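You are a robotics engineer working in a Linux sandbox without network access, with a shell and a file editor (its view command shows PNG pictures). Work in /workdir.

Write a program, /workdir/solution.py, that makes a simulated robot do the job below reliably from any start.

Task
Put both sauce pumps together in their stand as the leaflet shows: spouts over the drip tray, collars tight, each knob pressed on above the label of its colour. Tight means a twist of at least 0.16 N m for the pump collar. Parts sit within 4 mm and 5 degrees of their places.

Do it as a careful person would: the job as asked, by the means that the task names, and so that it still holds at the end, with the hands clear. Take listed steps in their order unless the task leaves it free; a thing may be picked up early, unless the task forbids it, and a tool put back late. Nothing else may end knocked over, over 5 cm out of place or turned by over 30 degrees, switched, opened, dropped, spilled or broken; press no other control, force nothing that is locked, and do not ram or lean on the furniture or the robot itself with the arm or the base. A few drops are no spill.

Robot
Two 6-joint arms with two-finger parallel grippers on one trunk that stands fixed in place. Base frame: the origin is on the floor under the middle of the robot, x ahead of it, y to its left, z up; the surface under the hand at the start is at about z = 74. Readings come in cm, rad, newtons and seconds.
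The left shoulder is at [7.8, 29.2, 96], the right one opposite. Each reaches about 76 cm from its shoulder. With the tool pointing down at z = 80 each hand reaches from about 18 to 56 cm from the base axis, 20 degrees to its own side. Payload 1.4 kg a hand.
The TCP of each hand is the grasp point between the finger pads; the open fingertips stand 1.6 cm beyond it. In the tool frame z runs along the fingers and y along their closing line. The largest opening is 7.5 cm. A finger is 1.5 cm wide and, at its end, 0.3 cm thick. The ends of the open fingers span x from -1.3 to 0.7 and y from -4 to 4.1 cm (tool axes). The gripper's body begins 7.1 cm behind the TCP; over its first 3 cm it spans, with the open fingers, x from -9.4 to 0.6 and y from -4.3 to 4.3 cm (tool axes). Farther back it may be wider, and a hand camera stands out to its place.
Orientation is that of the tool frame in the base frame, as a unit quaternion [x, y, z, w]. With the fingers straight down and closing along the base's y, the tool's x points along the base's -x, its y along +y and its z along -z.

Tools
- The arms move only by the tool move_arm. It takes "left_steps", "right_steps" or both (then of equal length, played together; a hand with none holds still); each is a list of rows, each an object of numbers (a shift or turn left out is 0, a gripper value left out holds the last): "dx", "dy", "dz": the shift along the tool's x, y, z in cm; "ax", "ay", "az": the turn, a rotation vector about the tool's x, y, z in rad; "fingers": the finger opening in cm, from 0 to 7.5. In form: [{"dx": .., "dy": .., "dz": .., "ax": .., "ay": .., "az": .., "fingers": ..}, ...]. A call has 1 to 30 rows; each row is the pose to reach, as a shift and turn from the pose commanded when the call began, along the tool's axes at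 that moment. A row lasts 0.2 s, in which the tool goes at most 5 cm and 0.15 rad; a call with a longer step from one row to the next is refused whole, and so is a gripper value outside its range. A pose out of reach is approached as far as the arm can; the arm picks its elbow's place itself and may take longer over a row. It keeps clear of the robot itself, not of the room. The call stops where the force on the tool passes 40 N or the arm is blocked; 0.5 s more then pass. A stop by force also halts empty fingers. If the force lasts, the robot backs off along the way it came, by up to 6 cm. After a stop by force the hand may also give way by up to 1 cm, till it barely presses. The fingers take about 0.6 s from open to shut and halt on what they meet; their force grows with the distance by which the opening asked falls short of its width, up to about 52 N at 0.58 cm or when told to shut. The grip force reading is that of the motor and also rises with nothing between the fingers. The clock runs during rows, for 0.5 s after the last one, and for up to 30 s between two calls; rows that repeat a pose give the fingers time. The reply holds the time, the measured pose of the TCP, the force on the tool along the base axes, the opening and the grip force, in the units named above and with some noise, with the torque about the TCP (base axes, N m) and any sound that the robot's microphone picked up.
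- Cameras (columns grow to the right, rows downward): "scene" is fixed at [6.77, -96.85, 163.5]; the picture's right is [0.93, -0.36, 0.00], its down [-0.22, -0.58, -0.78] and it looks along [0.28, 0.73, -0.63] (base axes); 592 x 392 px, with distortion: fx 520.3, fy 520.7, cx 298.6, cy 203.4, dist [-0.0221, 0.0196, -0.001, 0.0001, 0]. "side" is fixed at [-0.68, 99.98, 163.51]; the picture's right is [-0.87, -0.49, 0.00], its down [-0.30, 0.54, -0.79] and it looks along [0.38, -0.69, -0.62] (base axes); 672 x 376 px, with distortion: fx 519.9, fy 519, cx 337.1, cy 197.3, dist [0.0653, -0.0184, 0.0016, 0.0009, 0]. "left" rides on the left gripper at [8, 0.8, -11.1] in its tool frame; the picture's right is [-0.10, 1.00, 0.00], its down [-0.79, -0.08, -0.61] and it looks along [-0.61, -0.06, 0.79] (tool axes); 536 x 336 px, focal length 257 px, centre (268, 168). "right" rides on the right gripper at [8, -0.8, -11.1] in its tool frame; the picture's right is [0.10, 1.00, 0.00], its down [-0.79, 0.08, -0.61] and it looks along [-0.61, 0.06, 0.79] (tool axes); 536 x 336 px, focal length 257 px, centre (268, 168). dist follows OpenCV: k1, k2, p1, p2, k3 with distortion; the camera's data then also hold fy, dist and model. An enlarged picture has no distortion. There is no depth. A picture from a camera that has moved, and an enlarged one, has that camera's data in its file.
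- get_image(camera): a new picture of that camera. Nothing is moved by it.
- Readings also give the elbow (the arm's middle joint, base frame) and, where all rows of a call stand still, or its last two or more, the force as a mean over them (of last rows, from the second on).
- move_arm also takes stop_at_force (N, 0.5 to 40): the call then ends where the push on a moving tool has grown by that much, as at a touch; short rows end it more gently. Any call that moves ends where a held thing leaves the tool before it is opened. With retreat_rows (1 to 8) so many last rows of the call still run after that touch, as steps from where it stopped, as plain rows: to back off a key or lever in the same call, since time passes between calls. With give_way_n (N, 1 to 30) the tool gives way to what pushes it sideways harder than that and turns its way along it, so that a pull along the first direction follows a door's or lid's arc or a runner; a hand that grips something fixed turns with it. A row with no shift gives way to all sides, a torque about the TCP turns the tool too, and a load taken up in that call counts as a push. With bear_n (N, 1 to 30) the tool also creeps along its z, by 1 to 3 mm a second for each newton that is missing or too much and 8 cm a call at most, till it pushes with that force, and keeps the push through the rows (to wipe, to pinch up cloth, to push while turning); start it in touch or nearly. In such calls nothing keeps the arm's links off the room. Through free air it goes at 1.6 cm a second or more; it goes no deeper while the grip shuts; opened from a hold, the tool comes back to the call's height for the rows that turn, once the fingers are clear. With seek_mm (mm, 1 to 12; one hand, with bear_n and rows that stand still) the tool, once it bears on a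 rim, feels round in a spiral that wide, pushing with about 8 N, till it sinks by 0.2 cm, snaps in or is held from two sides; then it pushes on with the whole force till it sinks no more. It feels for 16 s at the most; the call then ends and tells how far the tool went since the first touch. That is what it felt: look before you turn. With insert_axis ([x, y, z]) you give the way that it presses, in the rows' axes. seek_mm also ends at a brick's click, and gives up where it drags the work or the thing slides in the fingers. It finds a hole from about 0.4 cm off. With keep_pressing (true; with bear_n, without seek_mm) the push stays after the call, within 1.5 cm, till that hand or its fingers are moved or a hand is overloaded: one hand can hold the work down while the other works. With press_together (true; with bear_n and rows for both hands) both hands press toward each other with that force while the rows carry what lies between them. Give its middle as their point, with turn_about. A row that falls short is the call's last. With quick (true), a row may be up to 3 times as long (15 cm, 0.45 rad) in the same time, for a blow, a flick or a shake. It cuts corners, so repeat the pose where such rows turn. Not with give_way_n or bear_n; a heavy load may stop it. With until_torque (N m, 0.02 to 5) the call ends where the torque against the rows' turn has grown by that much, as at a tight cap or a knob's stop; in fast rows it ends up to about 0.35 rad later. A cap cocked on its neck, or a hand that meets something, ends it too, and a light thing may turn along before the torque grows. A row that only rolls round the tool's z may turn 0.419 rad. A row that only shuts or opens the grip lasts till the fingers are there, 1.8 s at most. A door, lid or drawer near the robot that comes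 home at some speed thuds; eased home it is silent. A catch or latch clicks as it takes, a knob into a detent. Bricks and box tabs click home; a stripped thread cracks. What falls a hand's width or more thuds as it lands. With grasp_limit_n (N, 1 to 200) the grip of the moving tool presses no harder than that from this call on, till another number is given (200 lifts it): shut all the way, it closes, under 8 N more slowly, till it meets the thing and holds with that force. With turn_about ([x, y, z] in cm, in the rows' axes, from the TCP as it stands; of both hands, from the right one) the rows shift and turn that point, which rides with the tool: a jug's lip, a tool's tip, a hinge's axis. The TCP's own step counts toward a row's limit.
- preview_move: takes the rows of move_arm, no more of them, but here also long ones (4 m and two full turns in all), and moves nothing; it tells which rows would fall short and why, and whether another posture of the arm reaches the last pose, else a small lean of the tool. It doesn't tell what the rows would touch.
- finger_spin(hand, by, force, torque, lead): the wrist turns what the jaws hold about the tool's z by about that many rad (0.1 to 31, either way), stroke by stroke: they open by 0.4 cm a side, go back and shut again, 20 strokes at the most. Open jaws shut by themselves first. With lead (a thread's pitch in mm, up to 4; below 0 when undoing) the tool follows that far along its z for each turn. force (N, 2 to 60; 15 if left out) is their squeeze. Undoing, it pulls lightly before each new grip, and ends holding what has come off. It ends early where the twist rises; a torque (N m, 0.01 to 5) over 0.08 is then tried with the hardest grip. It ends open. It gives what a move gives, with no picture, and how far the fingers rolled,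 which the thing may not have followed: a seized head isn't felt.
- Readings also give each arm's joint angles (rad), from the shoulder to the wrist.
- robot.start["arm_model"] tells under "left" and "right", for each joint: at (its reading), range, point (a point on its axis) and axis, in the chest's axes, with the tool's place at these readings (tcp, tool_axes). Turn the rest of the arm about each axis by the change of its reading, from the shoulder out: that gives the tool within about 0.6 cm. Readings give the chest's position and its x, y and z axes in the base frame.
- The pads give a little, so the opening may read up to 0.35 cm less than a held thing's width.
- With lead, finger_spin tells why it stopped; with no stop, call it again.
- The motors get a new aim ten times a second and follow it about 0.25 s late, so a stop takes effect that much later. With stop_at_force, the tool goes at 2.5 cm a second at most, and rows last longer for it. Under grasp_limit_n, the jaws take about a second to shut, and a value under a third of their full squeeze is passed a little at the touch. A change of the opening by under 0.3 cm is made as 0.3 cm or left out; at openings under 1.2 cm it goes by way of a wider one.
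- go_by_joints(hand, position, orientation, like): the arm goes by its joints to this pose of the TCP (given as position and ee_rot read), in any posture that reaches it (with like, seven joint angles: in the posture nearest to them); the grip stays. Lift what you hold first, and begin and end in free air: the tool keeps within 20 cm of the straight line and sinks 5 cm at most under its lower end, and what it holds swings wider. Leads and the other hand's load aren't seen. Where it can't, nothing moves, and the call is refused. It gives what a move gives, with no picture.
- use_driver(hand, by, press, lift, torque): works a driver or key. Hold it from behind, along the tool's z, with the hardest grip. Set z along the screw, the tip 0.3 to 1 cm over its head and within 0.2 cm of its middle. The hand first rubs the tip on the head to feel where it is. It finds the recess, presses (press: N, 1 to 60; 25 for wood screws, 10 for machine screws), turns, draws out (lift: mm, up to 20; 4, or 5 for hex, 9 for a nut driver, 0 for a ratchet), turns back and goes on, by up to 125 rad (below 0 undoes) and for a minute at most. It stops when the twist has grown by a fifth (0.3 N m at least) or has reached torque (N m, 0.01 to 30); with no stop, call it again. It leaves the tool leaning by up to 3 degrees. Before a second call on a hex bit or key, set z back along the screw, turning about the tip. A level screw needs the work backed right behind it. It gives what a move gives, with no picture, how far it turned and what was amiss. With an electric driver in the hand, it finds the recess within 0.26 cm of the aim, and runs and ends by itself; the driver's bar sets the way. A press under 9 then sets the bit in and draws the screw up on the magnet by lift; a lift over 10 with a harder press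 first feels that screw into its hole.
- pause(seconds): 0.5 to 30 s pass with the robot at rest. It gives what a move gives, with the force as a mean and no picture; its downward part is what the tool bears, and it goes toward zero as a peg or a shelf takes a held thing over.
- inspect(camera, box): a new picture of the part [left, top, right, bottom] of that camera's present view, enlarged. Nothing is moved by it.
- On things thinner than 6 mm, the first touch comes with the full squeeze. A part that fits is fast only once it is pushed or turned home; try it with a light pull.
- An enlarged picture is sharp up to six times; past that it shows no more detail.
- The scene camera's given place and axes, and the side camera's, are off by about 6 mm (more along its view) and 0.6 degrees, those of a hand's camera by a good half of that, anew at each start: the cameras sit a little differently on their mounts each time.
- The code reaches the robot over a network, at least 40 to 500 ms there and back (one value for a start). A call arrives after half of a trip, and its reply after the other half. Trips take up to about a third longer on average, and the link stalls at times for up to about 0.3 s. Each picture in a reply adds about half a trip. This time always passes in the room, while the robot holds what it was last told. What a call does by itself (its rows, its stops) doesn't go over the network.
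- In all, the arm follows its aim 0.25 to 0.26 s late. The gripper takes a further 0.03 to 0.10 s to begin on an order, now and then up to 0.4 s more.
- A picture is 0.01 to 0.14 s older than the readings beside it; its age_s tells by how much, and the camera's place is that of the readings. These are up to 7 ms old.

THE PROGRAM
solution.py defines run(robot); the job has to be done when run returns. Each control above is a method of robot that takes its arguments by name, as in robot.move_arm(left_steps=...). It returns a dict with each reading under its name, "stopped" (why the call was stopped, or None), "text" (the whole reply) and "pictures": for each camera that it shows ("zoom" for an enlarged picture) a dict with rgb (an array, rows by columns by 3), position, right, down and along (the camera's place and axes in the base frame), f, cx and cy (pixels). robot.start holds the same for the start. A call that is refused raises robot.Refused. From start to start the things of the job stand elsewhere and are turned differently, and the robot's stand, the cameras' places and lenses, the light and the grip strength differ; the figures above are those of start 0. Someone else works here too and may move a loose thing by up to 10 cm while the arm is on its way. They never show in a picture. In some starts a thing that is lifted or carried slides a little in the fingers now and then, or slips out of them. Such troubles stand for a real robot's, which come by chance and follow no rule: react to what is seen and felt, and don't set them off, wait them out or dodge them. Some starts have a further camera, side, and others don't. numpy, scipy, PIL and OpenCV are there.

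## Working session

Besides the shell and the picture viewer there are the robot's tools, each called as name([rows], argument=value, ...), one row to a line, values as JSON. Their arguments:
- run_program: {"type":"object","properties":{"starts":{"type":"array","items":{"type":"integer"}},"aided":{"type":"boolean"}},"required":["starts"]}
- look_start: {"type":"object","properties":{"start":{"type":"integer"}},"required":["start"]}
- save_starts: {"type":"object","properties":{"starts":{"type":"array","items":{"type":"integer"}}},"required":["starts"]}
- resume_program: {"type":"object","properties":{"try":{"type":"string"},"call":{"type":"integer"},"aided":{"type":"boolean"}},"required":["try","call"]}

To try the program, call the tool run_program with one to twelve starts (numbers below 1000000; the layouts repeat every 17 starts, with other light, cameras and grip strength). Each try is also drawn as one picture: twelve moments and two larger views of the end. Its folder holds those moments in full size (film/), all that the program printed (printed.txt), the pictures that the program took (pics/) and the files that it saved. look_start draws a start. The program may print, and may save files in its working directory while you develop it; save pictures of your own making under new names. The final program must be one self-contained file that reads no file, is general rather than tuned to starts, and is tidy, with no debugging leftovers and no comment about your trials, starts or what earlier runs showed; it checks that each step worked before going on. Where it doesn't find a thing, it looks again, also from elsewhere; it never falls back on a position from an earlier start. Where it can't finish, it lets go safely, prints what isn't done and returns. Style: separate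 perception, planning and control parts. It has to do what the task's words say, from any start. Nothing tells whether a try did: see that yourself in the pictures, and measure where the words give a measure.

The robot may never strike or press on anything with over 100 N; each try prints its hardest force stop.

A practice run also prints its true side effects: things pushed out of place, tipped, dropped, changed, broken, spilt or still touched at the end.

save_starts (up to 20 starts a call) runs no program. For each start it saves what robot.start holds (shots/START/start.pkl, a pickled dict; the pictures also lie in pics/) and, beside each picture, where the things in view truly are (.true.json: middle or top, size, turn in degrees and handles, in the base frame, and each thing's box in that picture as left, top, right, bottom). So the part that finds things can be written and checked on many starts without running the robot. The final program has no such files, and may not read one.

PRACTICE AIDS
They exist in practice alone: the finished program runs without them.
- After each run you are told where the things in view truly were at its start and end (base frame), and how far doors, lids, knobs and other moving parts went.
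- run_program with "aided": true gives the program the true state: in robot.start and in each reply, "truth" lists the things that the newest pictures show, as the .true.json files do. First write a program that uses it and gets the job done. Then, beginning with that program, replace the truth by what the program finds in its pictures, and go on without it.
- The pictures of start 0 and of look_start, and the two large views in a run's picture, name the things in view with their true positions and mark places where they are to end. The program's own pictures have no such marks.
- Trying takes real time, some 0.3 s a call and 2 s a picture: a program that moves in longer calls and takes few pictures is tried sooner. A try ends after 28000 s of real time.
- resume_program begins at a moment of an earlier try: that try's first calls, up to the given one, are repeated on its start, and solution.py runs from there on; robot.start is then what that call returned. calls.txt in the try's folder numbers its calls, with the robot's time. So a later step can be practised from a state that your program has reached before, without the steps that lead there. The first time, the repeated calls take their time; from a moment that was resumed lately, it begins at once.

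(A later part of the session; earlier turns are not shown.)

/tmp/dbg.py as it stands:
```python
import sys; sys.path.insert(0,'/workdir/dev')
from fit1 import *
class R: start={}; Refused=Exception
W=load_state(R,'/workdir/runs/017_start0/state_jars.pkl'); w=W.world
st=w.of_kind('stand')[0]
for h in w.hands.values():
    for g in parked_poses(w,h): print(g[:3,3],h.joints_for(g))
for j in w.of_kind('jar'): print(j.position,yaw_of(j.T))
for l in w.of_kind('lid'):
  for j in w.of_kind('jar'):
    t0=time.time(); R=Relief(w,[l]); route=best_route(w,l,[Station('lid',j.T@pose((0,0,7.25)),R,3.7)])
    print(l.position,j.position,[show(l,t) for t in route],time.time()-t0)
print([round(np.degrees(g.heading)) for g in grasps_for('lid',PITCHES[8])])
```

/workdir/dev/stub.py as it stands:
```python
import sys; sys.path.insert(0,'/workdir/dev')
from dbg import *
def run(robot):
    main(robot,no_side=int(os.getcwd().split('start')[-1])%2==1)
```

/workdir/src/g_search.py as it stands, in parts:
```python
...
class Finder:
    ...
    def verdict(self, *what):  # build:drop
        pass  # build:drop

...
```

```bash
cd /workdir && sed -n 1,290p src/j_skills.py
```

```text
from i_control import *  # build:drop
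TR = []  # build:drop

# ---------------------------------------------------------------- skills: looking round


class Lost(Trouble):
    """A thing is not where it was thought to be."""

    def __init__(self, thing):
        super().__init__(f"the {thing.kind} is not where it was")
        self.thing = thing


class Moved(Trouble):
    """A thing was found a little way off, so that the plan for it no longer holds."""


def around(frame, radius, low, high):
    return apply(frame, [(x, y, z) for x in (-radius, radius) for y in (-radius, radius) for z in (low, high)])


class Worker:
    """Both arms and all cameras."""

    VIEWS = ((30, 34, 101, 0, 10), (44, 20, 100, -25, 14), (54, 36, 98, 5, 25))
    MORE_VIEWS = ((36, 12, 100, -55, 10), (52, 22, 97, -50, 35), (32, 40, 98, -45, 30), (44, 40, 99, 20, 14), (24, 24, 98, -10, 8))

    def __init__(self, world):
        self.world, self.finder = world, Finder(world)
        self.arms = {hand: Arm(world, hand) for hand in world.hands.values()}
        self.fixed_cameras = [camera for camera in world.cameras.values() if camera.carrier is None]
        self.snapped = set()

    def log(self, *what):  # build:drop
        pass  # build:drop

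    def park(self, hand, busy=()):
        """Draw the hand back, with its camera on the stand; or aside, if the other hand needs room for the poses busy."""
        base = hand.kinematics.base * [1, 1, 0]
        position = base + [19.8, 3 * hand.side, 96]
        toward = next((stand.position for stand in self.world.of_kind("stand")), (55, 0, 0)) - position
        goal = pose(position, tool_rotation(math.atan2(toward[1], toward[0]), 0.87))
        other, q = self.other(hand), hand.rough_joints(goal)
        postures = [other.rough_joints(shifted(T, rise * UP)) for T in busy for rise in (0, 6, 12)]
        if any(posture is not None and arms_apart(hand, q, other, posture) < 15 for posture in postures):
            goal = flat_pose(*base, 0.9 * hand.side) @ pose(-base) @ goal
        if gap(goal, hand.T)[0] > 4:
            self.arms[hand].travel(goal, fingers=OPEN)

    def other(self, hand):
        return next(other for other in self.arms if other is not hand)

    def park_all(self):
        for hand in sorted(self.arms, key=lambda hand: hand.T[1, 3] * hand.side):
            self.park(hand)

    def make_room(self, hand, *goals):
        self.park(self.other(hand), [hand.T, *goals])

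    def survey_from_afar(self):
        for camera in self.fixed_cameras:
            for middle in (-26, 26):
                self.finder.survey(camera, np.array(lattice((26, 55, 84), middle + np.array([-28, 0, 28]), TABLE + 3)))

    def visit(self, hand, views, until):
        for x, y, z, heading, pitch in views:
            if until():
                break
            try:
                self.arms[hand].travel(pose((x, y * hand.side, z), tool_rotation(math.radians(heading * hand.side), math.radians(pitch))))
            except Trouble:
                continue
            self.finder.survey(self.world.cameras[hand.name])
        self.park(hand)

    def explore(self):
        """The first look round: it finds the things and the obstacles, and how the arms and cameras truly stand."""
        for hand in self.arms:
            self.world.find_fingers(hand)
        self.park_all()
        self.survey_from_afar()
        for hand in self.arms:
            self.visit(hand, self.VIEWS, until=lambda: False)
            self.finder.survey(self.world.cameras[hand.name])
        self.world.ground.explain(self.world.things)
        self.search(lambda: not self.finder.missing() and self.finder.labels_read())

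    def search(self, found):
        """Look from ever more places until found() holds."""
        if found():
            return
        self.park_all()
        for (stray, poses), camera in itertools.product(dict(self.finder.strays).items(), self.world.cameras.values()):
            if stray in self.finder.strays:
                self.finder.survey(camera, around(flat_pose(*poses[-1][:2, 3], TABLE), 14, 0, 8))
        if not found():
            self.survey_from_afar()
        for views in (self.VIEWS, self.MORE_VIEWS):
            for hand in self.arms:
                self.visit(hand, views, until=found)
        self.world.ground.explain(self.world.things)

    def review(self, views, things):
        """Fit parts that a touch may have moved within their play."""
        def loosen(scale):
            for thing in things:
                thing.jolt(thing.T, scale * np.array(PLAY.get(thing.kind, np.zeros(6))))
        return self.world.refit(views, things, loosen)

    def locate(self, views, thing, frame, sigmas):
        """Find a thing that may have moved by about sigmas, along and about the axes of frame."""
        support = self.world.refit(views, [thing], lambda scale: thing.jolt(frame, scale * np.array(sigmas)))
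        if support.get(thing, 1) < 0.42:
            raise Lost(thing)

    def find_again(self, thing):
        """See that a loose thing is still about where it was."""
        views = self.world.views(thing.points())
        self.world.fit(views, [other for other in self.world.things if other is not thing])
        self.locate(views, thing, flat_pose(*thing.position), [0.1, 0.1, 0, 0, 0, 0.015 * thing.shows_yaw()])

    def take_stock(self, things):
        """Glance over these loose things; one is gone if the bare table shows where it stood."""
        views = self.world.views(np.vstack([thing.points() for thing in things]), self.fixed_cameras) if things else {}
        support = self.world.fit(views, things + self.world.of_kind("stand"))
        for thing in things:
            if support.get(thing, 1) < 0.5 and any(Sight(self.world, *view).shows_table_at(thing.points()) for view in views.items()):
                raise Lost(thing)

    def hover(self, hand, thing, tool, rise, opening):
        """Bring the hand over the pose tool (in the thing's frame), and see that all is still as planned."""
        planned, arm = thing.T, self.arms[hand]
        arm.travel(shifted(thing.T @ tool, rise * UP), fingers=opening)
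        self.find_again(thing)
        self.take_stock([other for other in self.world.of_kind("rack", *SUPPORTS) if other.carrier is None and other is not thing])
        if gap(planned, thing.T)[0] > 1.2:
            raise Moved(f"the {thing.kind} has moved")
        arm.settle(shifted(thing.T @ tool, rise * UP), within=0.15, rounds=3)

    def draw_nearer(self, thing, pull):
        """Slide a thing out from where it can't be grasped; it has to be searched for afterwards."""
        hand, arm = pull.hand, self.arms[pull.hand]
        self.make_room(hand, thing.T @ pull.tool)
        self.hover(hand, thing, pull.tool, 3, 0.0)
        start = thing.T @ pull.tool
        arm.settle(shifted(start, 0.5 * UP), within=0.12, rounds=3)
        arm.bear(start, 1, apply(start, PAD))
        self.log("pressed", TR, (inverse(start) @ hand.T)[:3, 3])  # build:drop
        arm.sweep([shifted(start, s * pull.shift) for s in np.linspace(0, 1, 24)], -1.0 * UP)
        self.log("pulled", hand.T[:3, 3] - start[:3, 3], pull.shift)  # build:drop
        arm.glide(shifted(hand.T, 4 * UP), 0.8)
        self.finder.lose(thing, shifted(thing.T, pull.shift))


PLAY = {"jar": [0.06, 0.06, 0.004, 0.001, 0.001, 0.008], "lid": [0.04, 0.04, 0.015, 0.002, 0.002, 0.01],
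        "barrel": [0.01, 0.01, 0.015, 0.002, 0.002, 0], "plunger": [0.01, 0.01, 0.02, 0.004, 0.004, 0],
        "collar": [0.02, 0.02, 0.05, 0.005, 0.005, 0], "knob": [0.03, 0.03, 0.03, 0.005, 0.005, 0]}


# ---------------------------------------------------------------- skills: carrying and fitting


def heading_of(tool):
    return math.atan2(-tool[0, 1], tool[1, 1])


class Carry:
    """One hand takes a thing, brings it to a socket, fits it there and lets go."""

    SLIP = [0.2, 0.01, 0.2, 0.005, 0.04, 0.005]

    def __init__(self, worker, thing, transfer):
        self.worker, self.world, self.thing = worker, worker.world, thing
        self.hand, self.arm, self.grasp = transfer.hand, worker.arms[transfer.hand], transfer.pick
        self.origin = Socket(thing.kind, None, thing.position, rest=pose(rotation=thing.T[:3, :3]))
        self.aim(transfer.socket, transfer.place.tool)

    def aim(self, socket, tool):
        self.socket, self.placing = socket, socket.seat() @ tool

    def run(self):
        self.worker.make_room(self.hand, self.thing.T @ self.grasp.tool, self.placing)
        self.take()
        self.bring()
        self.insert()
        if self.thing.kind == "knob" and self.socket.support is not None:
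            self.press()
        self.let_go()
        self.check()

    def rise(self, tool):
        """How far the hand has to go up from this pose for its fingers to be clear of the thing."""
        return max(0.0, self.thing.points()[:, 2].max() - apply(tool, (0, 0, 1.6))[2]) + 2.2

    def take(self):
        thing, hand, arm, hold = self.thing, self.hand, self.arm, self.grasp.hold
        tool = lambda: thing.T @ self.grasp.tool
        self.worker.hover(hand, thing, self.grasp.tool, self.rise(tool()), hold.opening)
        arm.glide(tool())
        self.world.fit(self.world.views(thing.points(), [self.world.cameras[hand.name]]), [thing])
        arm.settle(tool(), within=0.1, rounds=4)
        arm.set_fingers(0)
        self.worker.log("closed", hand.opening, TR)  # build:drop
        if not self.holds():
            raise Trouble(f"the fingers missed the {thing.kind}")
        self.attach()
        arm.glide(shifted(hand.T, 4 * UP), 1.0, tremor=0)

    def holds(self):
        return -0.4 < self.hand.opening - self.grasp.hold.width < 0.25 and self.hand.opening > 0.1

    def attach(self):
        """The pads have centred and squared the thing."""
        thing, hand, hold = self.thing, self.hand, self.grasp.hold
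        thing.hand_to(hand, np.zeros(6))
        pads, into = hand.T @ pose(PAD), thing.value
        thing.jolt(pads, [0.06, 0.3, 0.06, 0.05, 0.012, 0.05])
        rows = thing.motion_in(hand, pads)
        matrix, residual = [rows[1]], [-apply(into, self.grasp.contact[:3, 3])[1]]
        for line in [UP] + [np.cross(self.grasp.tool[:3, 1], UP)] * bool(hold.headings):
            matrix.append(np.cross(into[:3, :3] @ line, [0, 1, 0]) @ rows[3:])
            residual.append(-into[1, :3] @ line)
        self.world.belief.measure(np.array(matrix), np.array(residual), [0.04, 0.012, 0.015][:len(matrix)])

    def look(self):
        """See from all sides where the socket is, and where the thing sits in the fingers now."""
        if not self.holds():
            raise Lost(self.thing)
        views = self.world.views(self.scene())
        self.worker.review(views, self.socket.supports())
        self.worker.locate(views, self.thing, self.hand.T @ pose(PAD), self.SLIP)
        self.worker.log("in hand", (self.thing.value @ self.grasp.tool)[:3, 3], np.degrees(rotvec(self.thing.value @ self.grasp.tool)))  # build:drop

    def tool(self, height, offset=np.eye(4)):
        """The hand's pose that has the thing this high over its seat."""
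        goal, out = shifted(self.socket.seat() @ offset, height * UP), inverse(self.thing.value)
        if self.thing.shape.period == 0:
            goal = goal @ flat_pose(0, 0, 0, heading_of(inverse(goal) @ self.placing) - heading_of(out))
        return goal @ out

    def off_seat(self):
        return inverse(self.socket.seat()) @ self.thing.T

    def height(self):
        return self.thing.position[2] - self.socket.seat()[2, 3]

    def scene(self):
        """The points worth a close look: the thing and the socket's mouth."""
        socket, shape = self.socket, self.thing.shape
        mouth = socket.tip + socket.depth
        return np.vstack([self.thing.points(), around(socket.seat(), 0.6 * shape.radius if shape.period else 3, mouth - 3, mouth)])

    def line_up(self, height, offset=np.eye(4)):
        """Look from all sides, then steer the thing's tip to this height over the seat."""
        self.look()
        self.arm.settle(self.tool(height, offset), apply(self.thing.value, self.socket.tip * UP), 0.07)
        self.worker.log("lined up", TR, self.off_seat()[:3, 3], 10 * self.thing.doubt(self.socket.support, self.thing.T)[:3])  # build:drop

    def bring(self):
        socket, arm = self.socket, self.arm
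        mouth = socket.tip + socket.depth
        arm.travel(shifted(self.tool(mouth + 2.5), socket.standoff), self.thing)
        self.worker.make_room(self.hand, self.tool(0))
        self.look()
        near = shifted(self.tool(mouth + 0.8), 0.3 * socket.standoff)
        arm.glide(near)
        arm.learn(near)
        if socket.support is not None:
            self.line_up(mouth + 0.5)
        if socket.tip:
            arm.settle(self.tool(socket.depth + 0.5), apply(self.thing.value, socket.tip * UP), 0.07)

    def sink(self, offset):
        """Let the thing down step by step; returns whether it got to its seat."""
        arm, depth = self.arm, self.socket.depth
        while self.height() > 0.15:
            before = self.height()
            step = 0.8 if before > depth - 0.4 else min(2.0, before + 0.2)
            arm.glide(self.tool(before - step, offset), 0.4)
            self.worker.log("down", self.off_seat()[:3, 3], step)  # build:drop
            if before - self.height() < 0.6 * step and self.height() > 0.15:
                before = self.height()
                arm.bear(self.tool(before - 0.15, offset), 3, self.thing.position)
                self.worker.log("bear", self.off_seat()[:3, 3])  # build:drop
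                if before - self.height() < 0.25:
                    return self.height() < self.socket.slack
        arm.bear(self.tool(self.height() - 0.1, offset), 3, self.thing.position)
        return True
```

```bash
cd /workdir && sed -n 290,500p src/j_skills.py; cat src/c_parts.py
```

```text
    def insert(self):
        offset = np.eye(4)
        for miss in range(7):
            if self.sink(offset) or self.socket.support is None:
                return
            height = self.height() + 0.6
            self.arm.glide(self.tool(height))
            size, angle = 0.06 * min(miss, 3), 2.4 * miss
            offset = flat_pose(size * math.cos(angle), size * math.sin(angle), 0, 0.07 * size * (-1) ** miss)
            self.line_up(height, offset)
        raise Trouble(f"the {self.thing.kind} does not go in")

    def press(self):
        """Push straight down, ever harder, until the thing snaps home."""
        for newtons in (17, 22, 28):
            if self.arm.push(self.thing.position, newtons):
                return self.worker.snapped.add(self.socket.support)
            self.line_up(self.height())
        raise Trouble(f"the {self.thing.kind} does not snap on")

    def let_go(self):
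        self.arm.glide(self.hand.T)
        self.thing.hand_to(self.socket.support, np.zeros(6))
        self.arm.set_fingers(self.grasp.hold.opening)
        self.arm.glide(shifted(self.hand.T, self.rise(self.hand.T) * UP), 0.8)

    def check(self):
        """See where the thing has come to rest."""
        thing, socket = self.thing, self.socket
        sway, upright = np.array([0.12, 0.12, 0.25, 0.03, 0.03, 0.015 * bool(thing.shape.period)]), not tilt_of(socket.rest)
        if upright and socket.support is None:
            thing.jolt(thing.T, 3 * sway)
            self.rest([0.02, 0.003, 0.003])
            sway[2:5] = 0
        views = self.world.views(self.scene())
        self.worker.review(views, socket.supports())
        self.worker.locate(views, thing, thing.T, sway)
        self.worker.log("released", self.off_seat()[:3, 3], np.degrees(rotvec(self.off_seat())))  # build:drop
        if upright and socket.holds(thing):
            self.rest([0.3 * socket.slack, 0.015, 0.015])

    def rest(self, sigmas):
        """The thing stands level in its seat."""
        off, frame = self.off_seat(), pose(self.thing.position, self.socket.seat()[:3, :3])
        rows = self.thing.motion_in(self.socket.support, frame)[2:5]
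        self.world.belief.measure(rows, np.array([-off[2, 3], off[1, 2], -off[0, 2]]), sigmas)

    def put_aside(self):
        """Set the held thing down, by feel, on a free place or else where it came from."""
        relief, thing, options = Relief(self.world), self.thing, [(9.0, self.origin, self.grasp.tool)]
        for spot in table_spots(thing, relief):
            for heading in [self.grasp.heading] if thing.shape.period else np.radians(range(-60, 61, 20)):
                tool = flat_pose(0, 0, 0, heading - self.grasp.heading) @ self.grasp.tool
                options.append((grasp_cost(self.hand, relief, spot.T @ tool, self.grasp.hold, 6), spot.socket, tool))
        for cost, socket, tool in sorted(options, key=lambda option: option[0]):
            self.aim(socket, tool)
            if math.isfinite(cost) and plan_path(self.world, self.hand, self.tool(3), thing):
                self.arm.travel(self.tool(3), thing)
                self.arm.settle(self.tool(1), within=0.15, rounds=2)
                self.insert()
                return self.let_go()
        raise Trouble(f"there is no place to set the {thing.kind} down")


# ---------------------------------------------------------------- skills: screwing


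class Screwing:
    """Turns a collar down with a grip so light that the fingers slip once it is tight, then tests the twist."""

    LEAD, HOME = 0.31, 1.7
    LIGHT_GRIP, FIRM_GRIP, TEST_TWIST, LEAST_TWIST = 10.0, 25.0, 0.42, 0.3

    def __init__(self, worker, collar, lid, axis):
        self.worker, self.world, self.collar, self.lid, self.axis = worker, worker.world, collar, lid, axis
        self.hold = HOLDS["collar"][0]
        sweep = best_sweep(self.world, collar)
        if sweep is None:
            raise Trouble("no hand can turn the collar")
        self.hand, self.pitch, self.first, self.last = sweep
        self.arm, self.middle = worker.arms[self.hand], (self.first + self.last) / 2
        self.stack = [collar, lid, lid.carrier, lid.carrier.carrier]
        self.worker.log("sweep", self.hand.name, np.degrees(sweep[1:]))  # build:drop

    def tool(self, heading, position=None):
        return flat_pose(*(self.collar.position if position is None else position)) @ Grasp(self.hold, heading, self.pitch).tool

    def on_axis(self, turned=0.0):
        """Where the collar belongs in the stand, at the height it has after turning by so much."""
        return np.append(self.axis()[:2], self.collar.position[2] + self.LEAD * turned / (2 * math.pi))

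    def height(self):
        return apply(inverse(self.lid.T), self.collar.position)[2]

    def look(self, everyone=True):
        cameras = None if everyone else [self.world.cameras[self.hand.name]]
        self.worker.review(self.world.views(around(self.collar.T, 6, -2, 4), cameras), self.stack)

    def approach(self):
        self.worker.make_room(self.hand, self.tool(self.first), self.tool(self.last))
        self.arm.travel(shifted(self.tool(self.middle), 5 * UP), fingers=self.hold.opening)
        self.look()
        self.arm.settle(shifted(self.tool(self.middle), 5 * UP), within=0.2, rounds=2)
        self.arm.glide(self.tool(self.middle))

    def leave(self):
        self.swing_to(self.middle)
        self.arm.glide(shifted(self.hand.T, 6 * UP), 0.8)
        self.look()

    def swing_to(self, heading):
        now = heading_of(self.hand.T)
        if abs(heading - now) > 0.1:
            self.arm.follow([self.tool(h) for h in np.linspace(now, heading, 2 + int(abs(heading - now) / 0.1))[1:]])

    def grip(self, heading, newtons):
        self.swing_to(heading)
        self.arm.settle(self.tool(heading), within=0.15, rounds=3)
        self.arm.set_fingers(0, newtons)
        if abs(self.hand.opening - self.hold.width) > 0.4:
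            raise Trouble("the fingers missed the collar")

    def release(self):
        self.arm.glide(self.hand.T)
        self.arm.set_fingers(self.hold.opening)

    def stroke(self, start, end, grip, push):
        self.grip(start, grip)
        headings = np.linspace(start, end, 2 + int(abs(end - start) / 0.08))
        drift = (self.collar.position - self.on_axis()) * np.linspace(1, -3, len(headings)).clip(0)[:, None]
        self.arm.sweep([self.tool(h, self.on_axis(h - start) + d) for h, d in zip(headings, drift)], -push * UP)
        self.release()
        sinking = self.LEAD * (end - start) / (2 * math.pi)
        self.collar.nudge(np.array([0, 0, max(sinking, min(0, self.HOME - self.height())), 0, 0, 0]))
        self.look(everyone=False)
        self.worker.log("stroke", TR, "grip %.0f height %.2f" % (grip, self.height()), self.collar.position - self.on_axis())  # build:drop

    def withstands(self):
        """Whether the collar, firmly held, twice bears a good twist without giving way."""
        self.grip(self.middle + 0.15, self.FIRM_GRIP)
        at, twists = self.collar.position, []
        while len(twists) < 6 and min(twists[-2:] + [len(twists) - 1]) < self.LEAST_TWIST:
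            self.arm.glide(self.tool(heading_of(self.hand.T)), wrench=(0, 0, -2, 0, 0, -self.TEST_TWIST), at=at)
            twists.append(-self.arm.wrench(at)[5])
            TR.append(round(self.arm.reply[self.hand.name + "_wrist_torque"][2], 2))  # build:drop
        self.worker.log("twists", np.array(twists), TR[-len(twists):])  # build:drop
        self.release()
        self.look()
        return min(twists[-2:]) >= self.LEAST_TWIST

    def tighten(self):
        self.collar.hand_to(self.lid, np.zeros(6))
        self.approach()
        grip, heights = self.LIGHT_GRIP, [self.height()]
        for count in range(60):
            home = self.height() < self.HOME + 0.04
            self.stroke(self.first, max(self.last, self.first - 0.9) if home else self.last, grip, 4 if self.height() > 2.1 else 2)
            if count % 5 == 4:
                self.look()
            heights.append(self.height())
            if home or self.stalled(heights):
                heights = [self.height()]
                if not self.withstands():
                    grip = min(1.15 * grip, 1.6 * self.LIGHT_GRIP)
                elif self.height() > self.HOME + 0.2:
                    self.back_off()
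                else:
                    return self.straighten()
        raise Trouble("the collar does not get tight")

    def stalled(self, heights):
        """Whether the last turn has failed to bring the collar down."""
        strokes = 1 + int(5 / (self.first - self.last))
        return len(heights) > strokes and heights[-1 - strokes] - heights[-1] < 0.08

    def back_off(self):
        """Undo a collar that has jammed on its way."""
        for _ in range(1 + int(5 / (self.first - self.last))):
            self.stroke(self.last, self.first, self.FIRM_GRIP, 1)

    def astray(self):
        """How far the pump is from the middle of its bay, and by how much it is turned."""
        return np.linalg.norm(self.collar.position - self.on_axis()), wrap(yaw_of(self.lid.T) - yaw_of(self.stack[-1].T))

    def is_straight(self):
        shift, turn = self.astray()
        self.worker.log("astray", round(shift, 2), round(math.degrees(turn), 1), self.collar.position - self.on_axis())  # build:drop
        return shift < 0.15 and abs(turn) < 0.03

    def straighten(self):
        """Bring the pump back to the middle of its play, by the collar."""
        for _ in range(4):
            if self.is_straight():
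                break
            self.grip(self.middle, self.LIGHT_GRIP)
            self.look()
            before, at = self.hand.T, self.collar.position
            goal = flat_pose(*self.on_axis(), -self.astray()[1]) @ pose(-at) @ before
            self.arm.settle(goal, apply(inverse(before), at), 0.07, 4)
            self.worker.log("centred", TR)  # build:drop
            moved = self.hand.T @ inverse(before)
            self.arm.set_fingers(self.hold.opening)
            self.lid.value = inverse(self.lid.carrier.T) @ flat_pose(*apply(moved, at)[:2], at[2], yaw_of(moved)) @ pose(-at) @ self.lid.T
            self.lid.jolt(self.collar.T, [0.1, 0.1, 0, 0, 0, 0.025])
            self.look()
        self.leave()
from b_shapes import *  # build:drop

# ---------------------------------------------------------------- the pump set and the hand, as models

TABLE = 74.0
PLATFORM_FRONT, PLATFORM_TOP = 16.2, 85.5
BAY_Y, LEDGE_X, STAND_FLOOR, STAND_FRONT = 5.3, -9.02, 0.42, -6.15
STAND_PLAN = rect(-12.32, 6.15, -10.43, 10.43)
NECK_X, NECK_TOP = 1.2, 2.71
LABEL_Z = (3.0, 5.18)
RACK_HOLES, RACK_FLOOR = (-8.25, -2.75, 2.75, 8.25), 0.4


def polyline(*points):
    points = np.array(points, float)
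    return [straight_line(a, b) for a, b in zip(points, points[1:])]


def stand_shape():
    x, y, top, rim, low, high = -STAND_FRONT, 10.43, 5.58, 1.16, *LABEL_Z
    marks = section_lines(centred(2 * x, 2 * y), top)
    marks += polyline((-x, y, rim), (-12.32, y, rim), (-12.32, -y, rim), (-x, -y, rim))
    marks += polyline((-x, 9.75, rim), (-11.88, 9.75, rim), (-11.88, -9.75, rim), (-x, -9.75, rim))
    marks += polyline((-x, -9.75, STAND_FLOOR), (-x, 9.75, STAND_FLOOR))
    solids = [Solid(rect(-12.32, x, -y, y), 0, STAND_FLOOR, lines=""),
              Solid(rect(-12.32, -x, -y, y), STAND_FLOOR, rim, hole=rect(-11.88, -x, -9.75, 9.75), lines="")]
    for side in (1, -1):
        near, far = side * (BAY_Y - 4), side * (BAY_Y + 4)
        marks += polyline(*[(-x - 0.02, *p) for p in ((near, low), (far, low), (far, high), (near, high), (near, low))])
        marks += polyline((-x, side * y, rim), (-x, side * y, top)) + polyline((x, side * y, rim), (x, side * y, top))
        bay = rect(-5.67, 5.67, side * BAY_Y - 4.67, side * BAY_Y + 4.67)
        solids.append(Solid(rect(-x, x, *sorted((0, side * y))), STAND_FLOOR, top, hole=bay, lines="T"))
    return Shape(solids, marks)


def lid_shape():
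    spout = [(-3.4, 0, 1.09), (-3.4, 0, 4.1), (-4.2, 0, 4.78), (-7.9, 0, 5.05), (-8.77, 0, 4.1), (-8.89, 0, 3.31)]
    return Shape([Solid(centred(11.38, 9.38), 0.73, 1.09, hole=disc(1.35, NECK_X), lines="bt"),
                  Solid(centred(10.2, 8.2), 0, 0.73, hole=centred(9.6, 7.6), lines=""),
                  Solid(disc(1.77, NECK_X), 1.09, NECK_TOP, hole=disc(1.35, NECK_X), lines="btsT")]
                 + [rod(a, b, 0.49, "" if k % 2 else "s") for k, (a, b) in enumerate(zip(spout, spout[1:]))])


def tray_shape():
    ribs = [Solid(rect(-2.38, 2.38, 2.5 * k - 0.19, 2.5 * k + 0.19), 0.2, 1.48, lines="t") for k in range(-3, 4)]
    return Shape([Solid(centred(5.24, 18.92, 0.6), 0.2, 1.78, hole=centred(4.76, 18.44, 0.35), lines="btsT"),
                  Solid(centred(4.9, 18.6, 0.6), 0, 0.2, lines="")] + ribs, period=math.pi)


def rack_shape():
    cells = [Solid(rect(-2.39, 2.39, y - 2.75, y + 2.75), 0, 3.39, hole=disc(1.41 if k % 2 else 1.07, 0, y), lines="T")
             for k, y in enumerate(RACK_HOLES)]
    return Shape(cells, Solid(centred(4.78, 22), 0, 3.39).creases())


SHAPES = {
    "stand": stand_shape(),
    "rack": rack_shape(),
    "tray": tray_shape(),
    "lid": lid_shape(),
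    "jar": Shape([Solid(centred(10.48, 8.52, 0.55), 0.2, 7.98, centred(11, 9, 0.76), centred(10.44, 8.44, 0.55), "btsT"),
                  Solid(centred(10.2, 8.2, 0.55), 0, 0.3, lines="")], period=math.pi),
    "barrel": Shape([Solid(disc(1.0), 0, 0.4, disc(1.3), lines=""),
                     Solid(disc(1.3), 0.4, 8.78, hole=disc(0.97), lines="bs"),
                     Solid(disc(1.69), 8.78, 9.94, hole=disc(0.97), lines="bsT"),
                     Solid(disc(1.69), 9.94, 10.13, disc(1.61), disc(1.19), "tT")], period=0),
    "plunger": Shape([Solid(disc(0.94), 0, 3.41),
                      Solid(disc(0.51), 3.41, 13.28, lines="ts"),
                      Solid(disc(0.51), 13.28, 13.4, disc(0.38), lines="")], period=0),
    "collar": Shape([Solid(disc(2.3), 0.05, 2.33, hole=disc(1.85), lines="bs"),
                     Solid(disc(2.3), 2.33, 2.77, disc(2.1), disc(0.58), "btT")], period=0),
    "knob": Shape([Solid(disc(1.11), 0, 1.6, lines="bs"),
                   Solid(disc(1.9), 1.6, 2.61),
                   Solid(disc(1.9), 2.61, 3.01, disc(1.5), lines="ts")], period=0),
}


def on_side(low, high, middle):
    """The pose of a round thing that lies on two of its rims, each given by radius and height."""
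    tilt = math.atan2(high[1] - low[1], high[0] - low[0])
    return pose((-middle * math.sin(tilt), 0, low[0] * math.sin(tilt) - low[1] * math.cos(tilt)), rot((0, tilt, 0)))


def on_head(height):
    return pose(height * UP, rot((0, math.pi, 0)))


FALLEN = {"barrel": [on_side((1.3, 0.4), (1.69, 8.78), 5.0)],
          "plunger": [on_side((0.94, 3.41), (0.51, 13.28), 6.7)],
          "collar": [on_side((2.3, 0), (2.3, 2.33), 1.4), on_head(2.77)],
          "knob": [on_side((1.11, 0), (1.9, 1.6), 2.0), on_side((1.9, 1.6), (1.9, 2.61), 2.0), on_head(3.01)]}


def finger_solids(opening, grown=0.0):
    solids = []
    for side in (1, -1):
        across = lambda inner, outer: sorted((side * (opening / 2 + inner - grown), side * (opening / 2 + outer + grown)))
        tip, knee, root = rect(-0.9, 0.45, *across(0, 0.21)), rect(-3.07, 0.6, *across(0, 0.63)), rect(-6, 0.6, *across(0.25, 2.3))
        for section in (tip, knee, root):
            section[2] += grown
        solids += [Solid(knee, -1.43, 1.6 + grown, tip, lines=""), Solid(root, -5.3, -1.43, knee, lines=""),
                   Solid(rect(-9.4, 0.6 + grown, *across(0.25, 2.4)), -7.2, -5.3, root, lines="")]
    return solids


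@functools.lru_cache(maxsize=None)
def fingertips():
    return Shape(finger_solids(0.0)[::3])


def finger_edges(opening):
    """The fingers' silhouette as their own camera sees it when they are wide open."""
    marks = []
    for side in (1, -1):
        at = lambda x, y, z: (x, side * (opening / 2 + y), z)
        marks += polyline(at(0.45, 0.21, 1.5), at(0.6, 0.626, -1.435), at(0.6, 2.063, -4.77))
        marks += polyline(at(0.4, 0, 1.6), at(-0.906, 0, 1.6), at(-3.07, 0, -1.435), at(-5.9, 0.236, -4.77))
    return Shape([PALM], marks)


PALM = Solid(rect(-9.4, 0.7, -4.8, 4.8), -10.5, -7.0, lines="")
MOTOR = Solid(disc(3.8, -4.4), -19.5, -10.5, lines="")
LENS = np.array([8.0, 0.0, -11.1])


def hand_shape(opening, side, grown=0.0):
    """Fingers, body and camera in the tool frame; side is 1 for the left hand and -1 for the right."""
    lens = LENS + [0, 0.8 * side, 0]
    camera = [rod(lens + [1.4, 0, -1.8], lens + [-0.2, 0, 0.3], 1.5, ""), rod((-1, 0, -12.3), lens + [0, 0, -1], 0.6, "")]
    return Shape(finger_solids(opening, grown) + [PALM, MOTOR] + ([] if grown else camera))
```

```bash
cd /workdir && cp dev/stub.py solution.py && cat > dev/verdict.py <<'EOF'
"""usage: verdict.py RUN  - judge the true end poses of a run"""
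import sys,glob,re,os,json
print(os.listdir(sorted(glob.glob(f'/workdir/runs/{sys.argv[1]}_start*'))[0])[:40])
EOF
ls runs/037_start75; head -c 600 runs/037_start75/calls.txt; tail -5 runs/037_start75/calls.txt | cut -c1-200
```

```text
calls.txt
film
film.png
pics
printed.txt
solution.py
1 0.2 s inspect
2 0.6 s inspect
3 4.3 s move_arm
4 7.8 s move_arm
5 8.0 s inspect
6 9.1 s inspect
7 10.6 s inspect
8 11.3 s inspect
9 11.6 s inspect
10 12.0 s inspect
11 12.2 s inspect
12 12.7 s inspect
13 14.2 s inspect
14 14.8 s inspect
15 15.7 s inspect
16 16.1 s inspect
17 16.5 s inspect
18 16.9 s inspect
19 17.3 s inspect
20 17.6 s inspect
21 18.8 s inspect
22 19.1 s inspect
23 23.1 s move_arm
24 23.3 s inspect
25 26.2 s move_arm
26 26.4 s inspect
27 29.1 s move_arm
28 29.2 s inspect
29 32.9 s move_arm
30 33.0 s inspect
31 37.1 s move_arm
32 37.2 s inspect
33 40.2 s move_arm
34 40.3 s ins1099 1957.7 s inspect
1100 1958.0 s inspect
1101 1958.2 s inspect
1102 1958.4 s inspect
1103 1963.7 s move_arm
```

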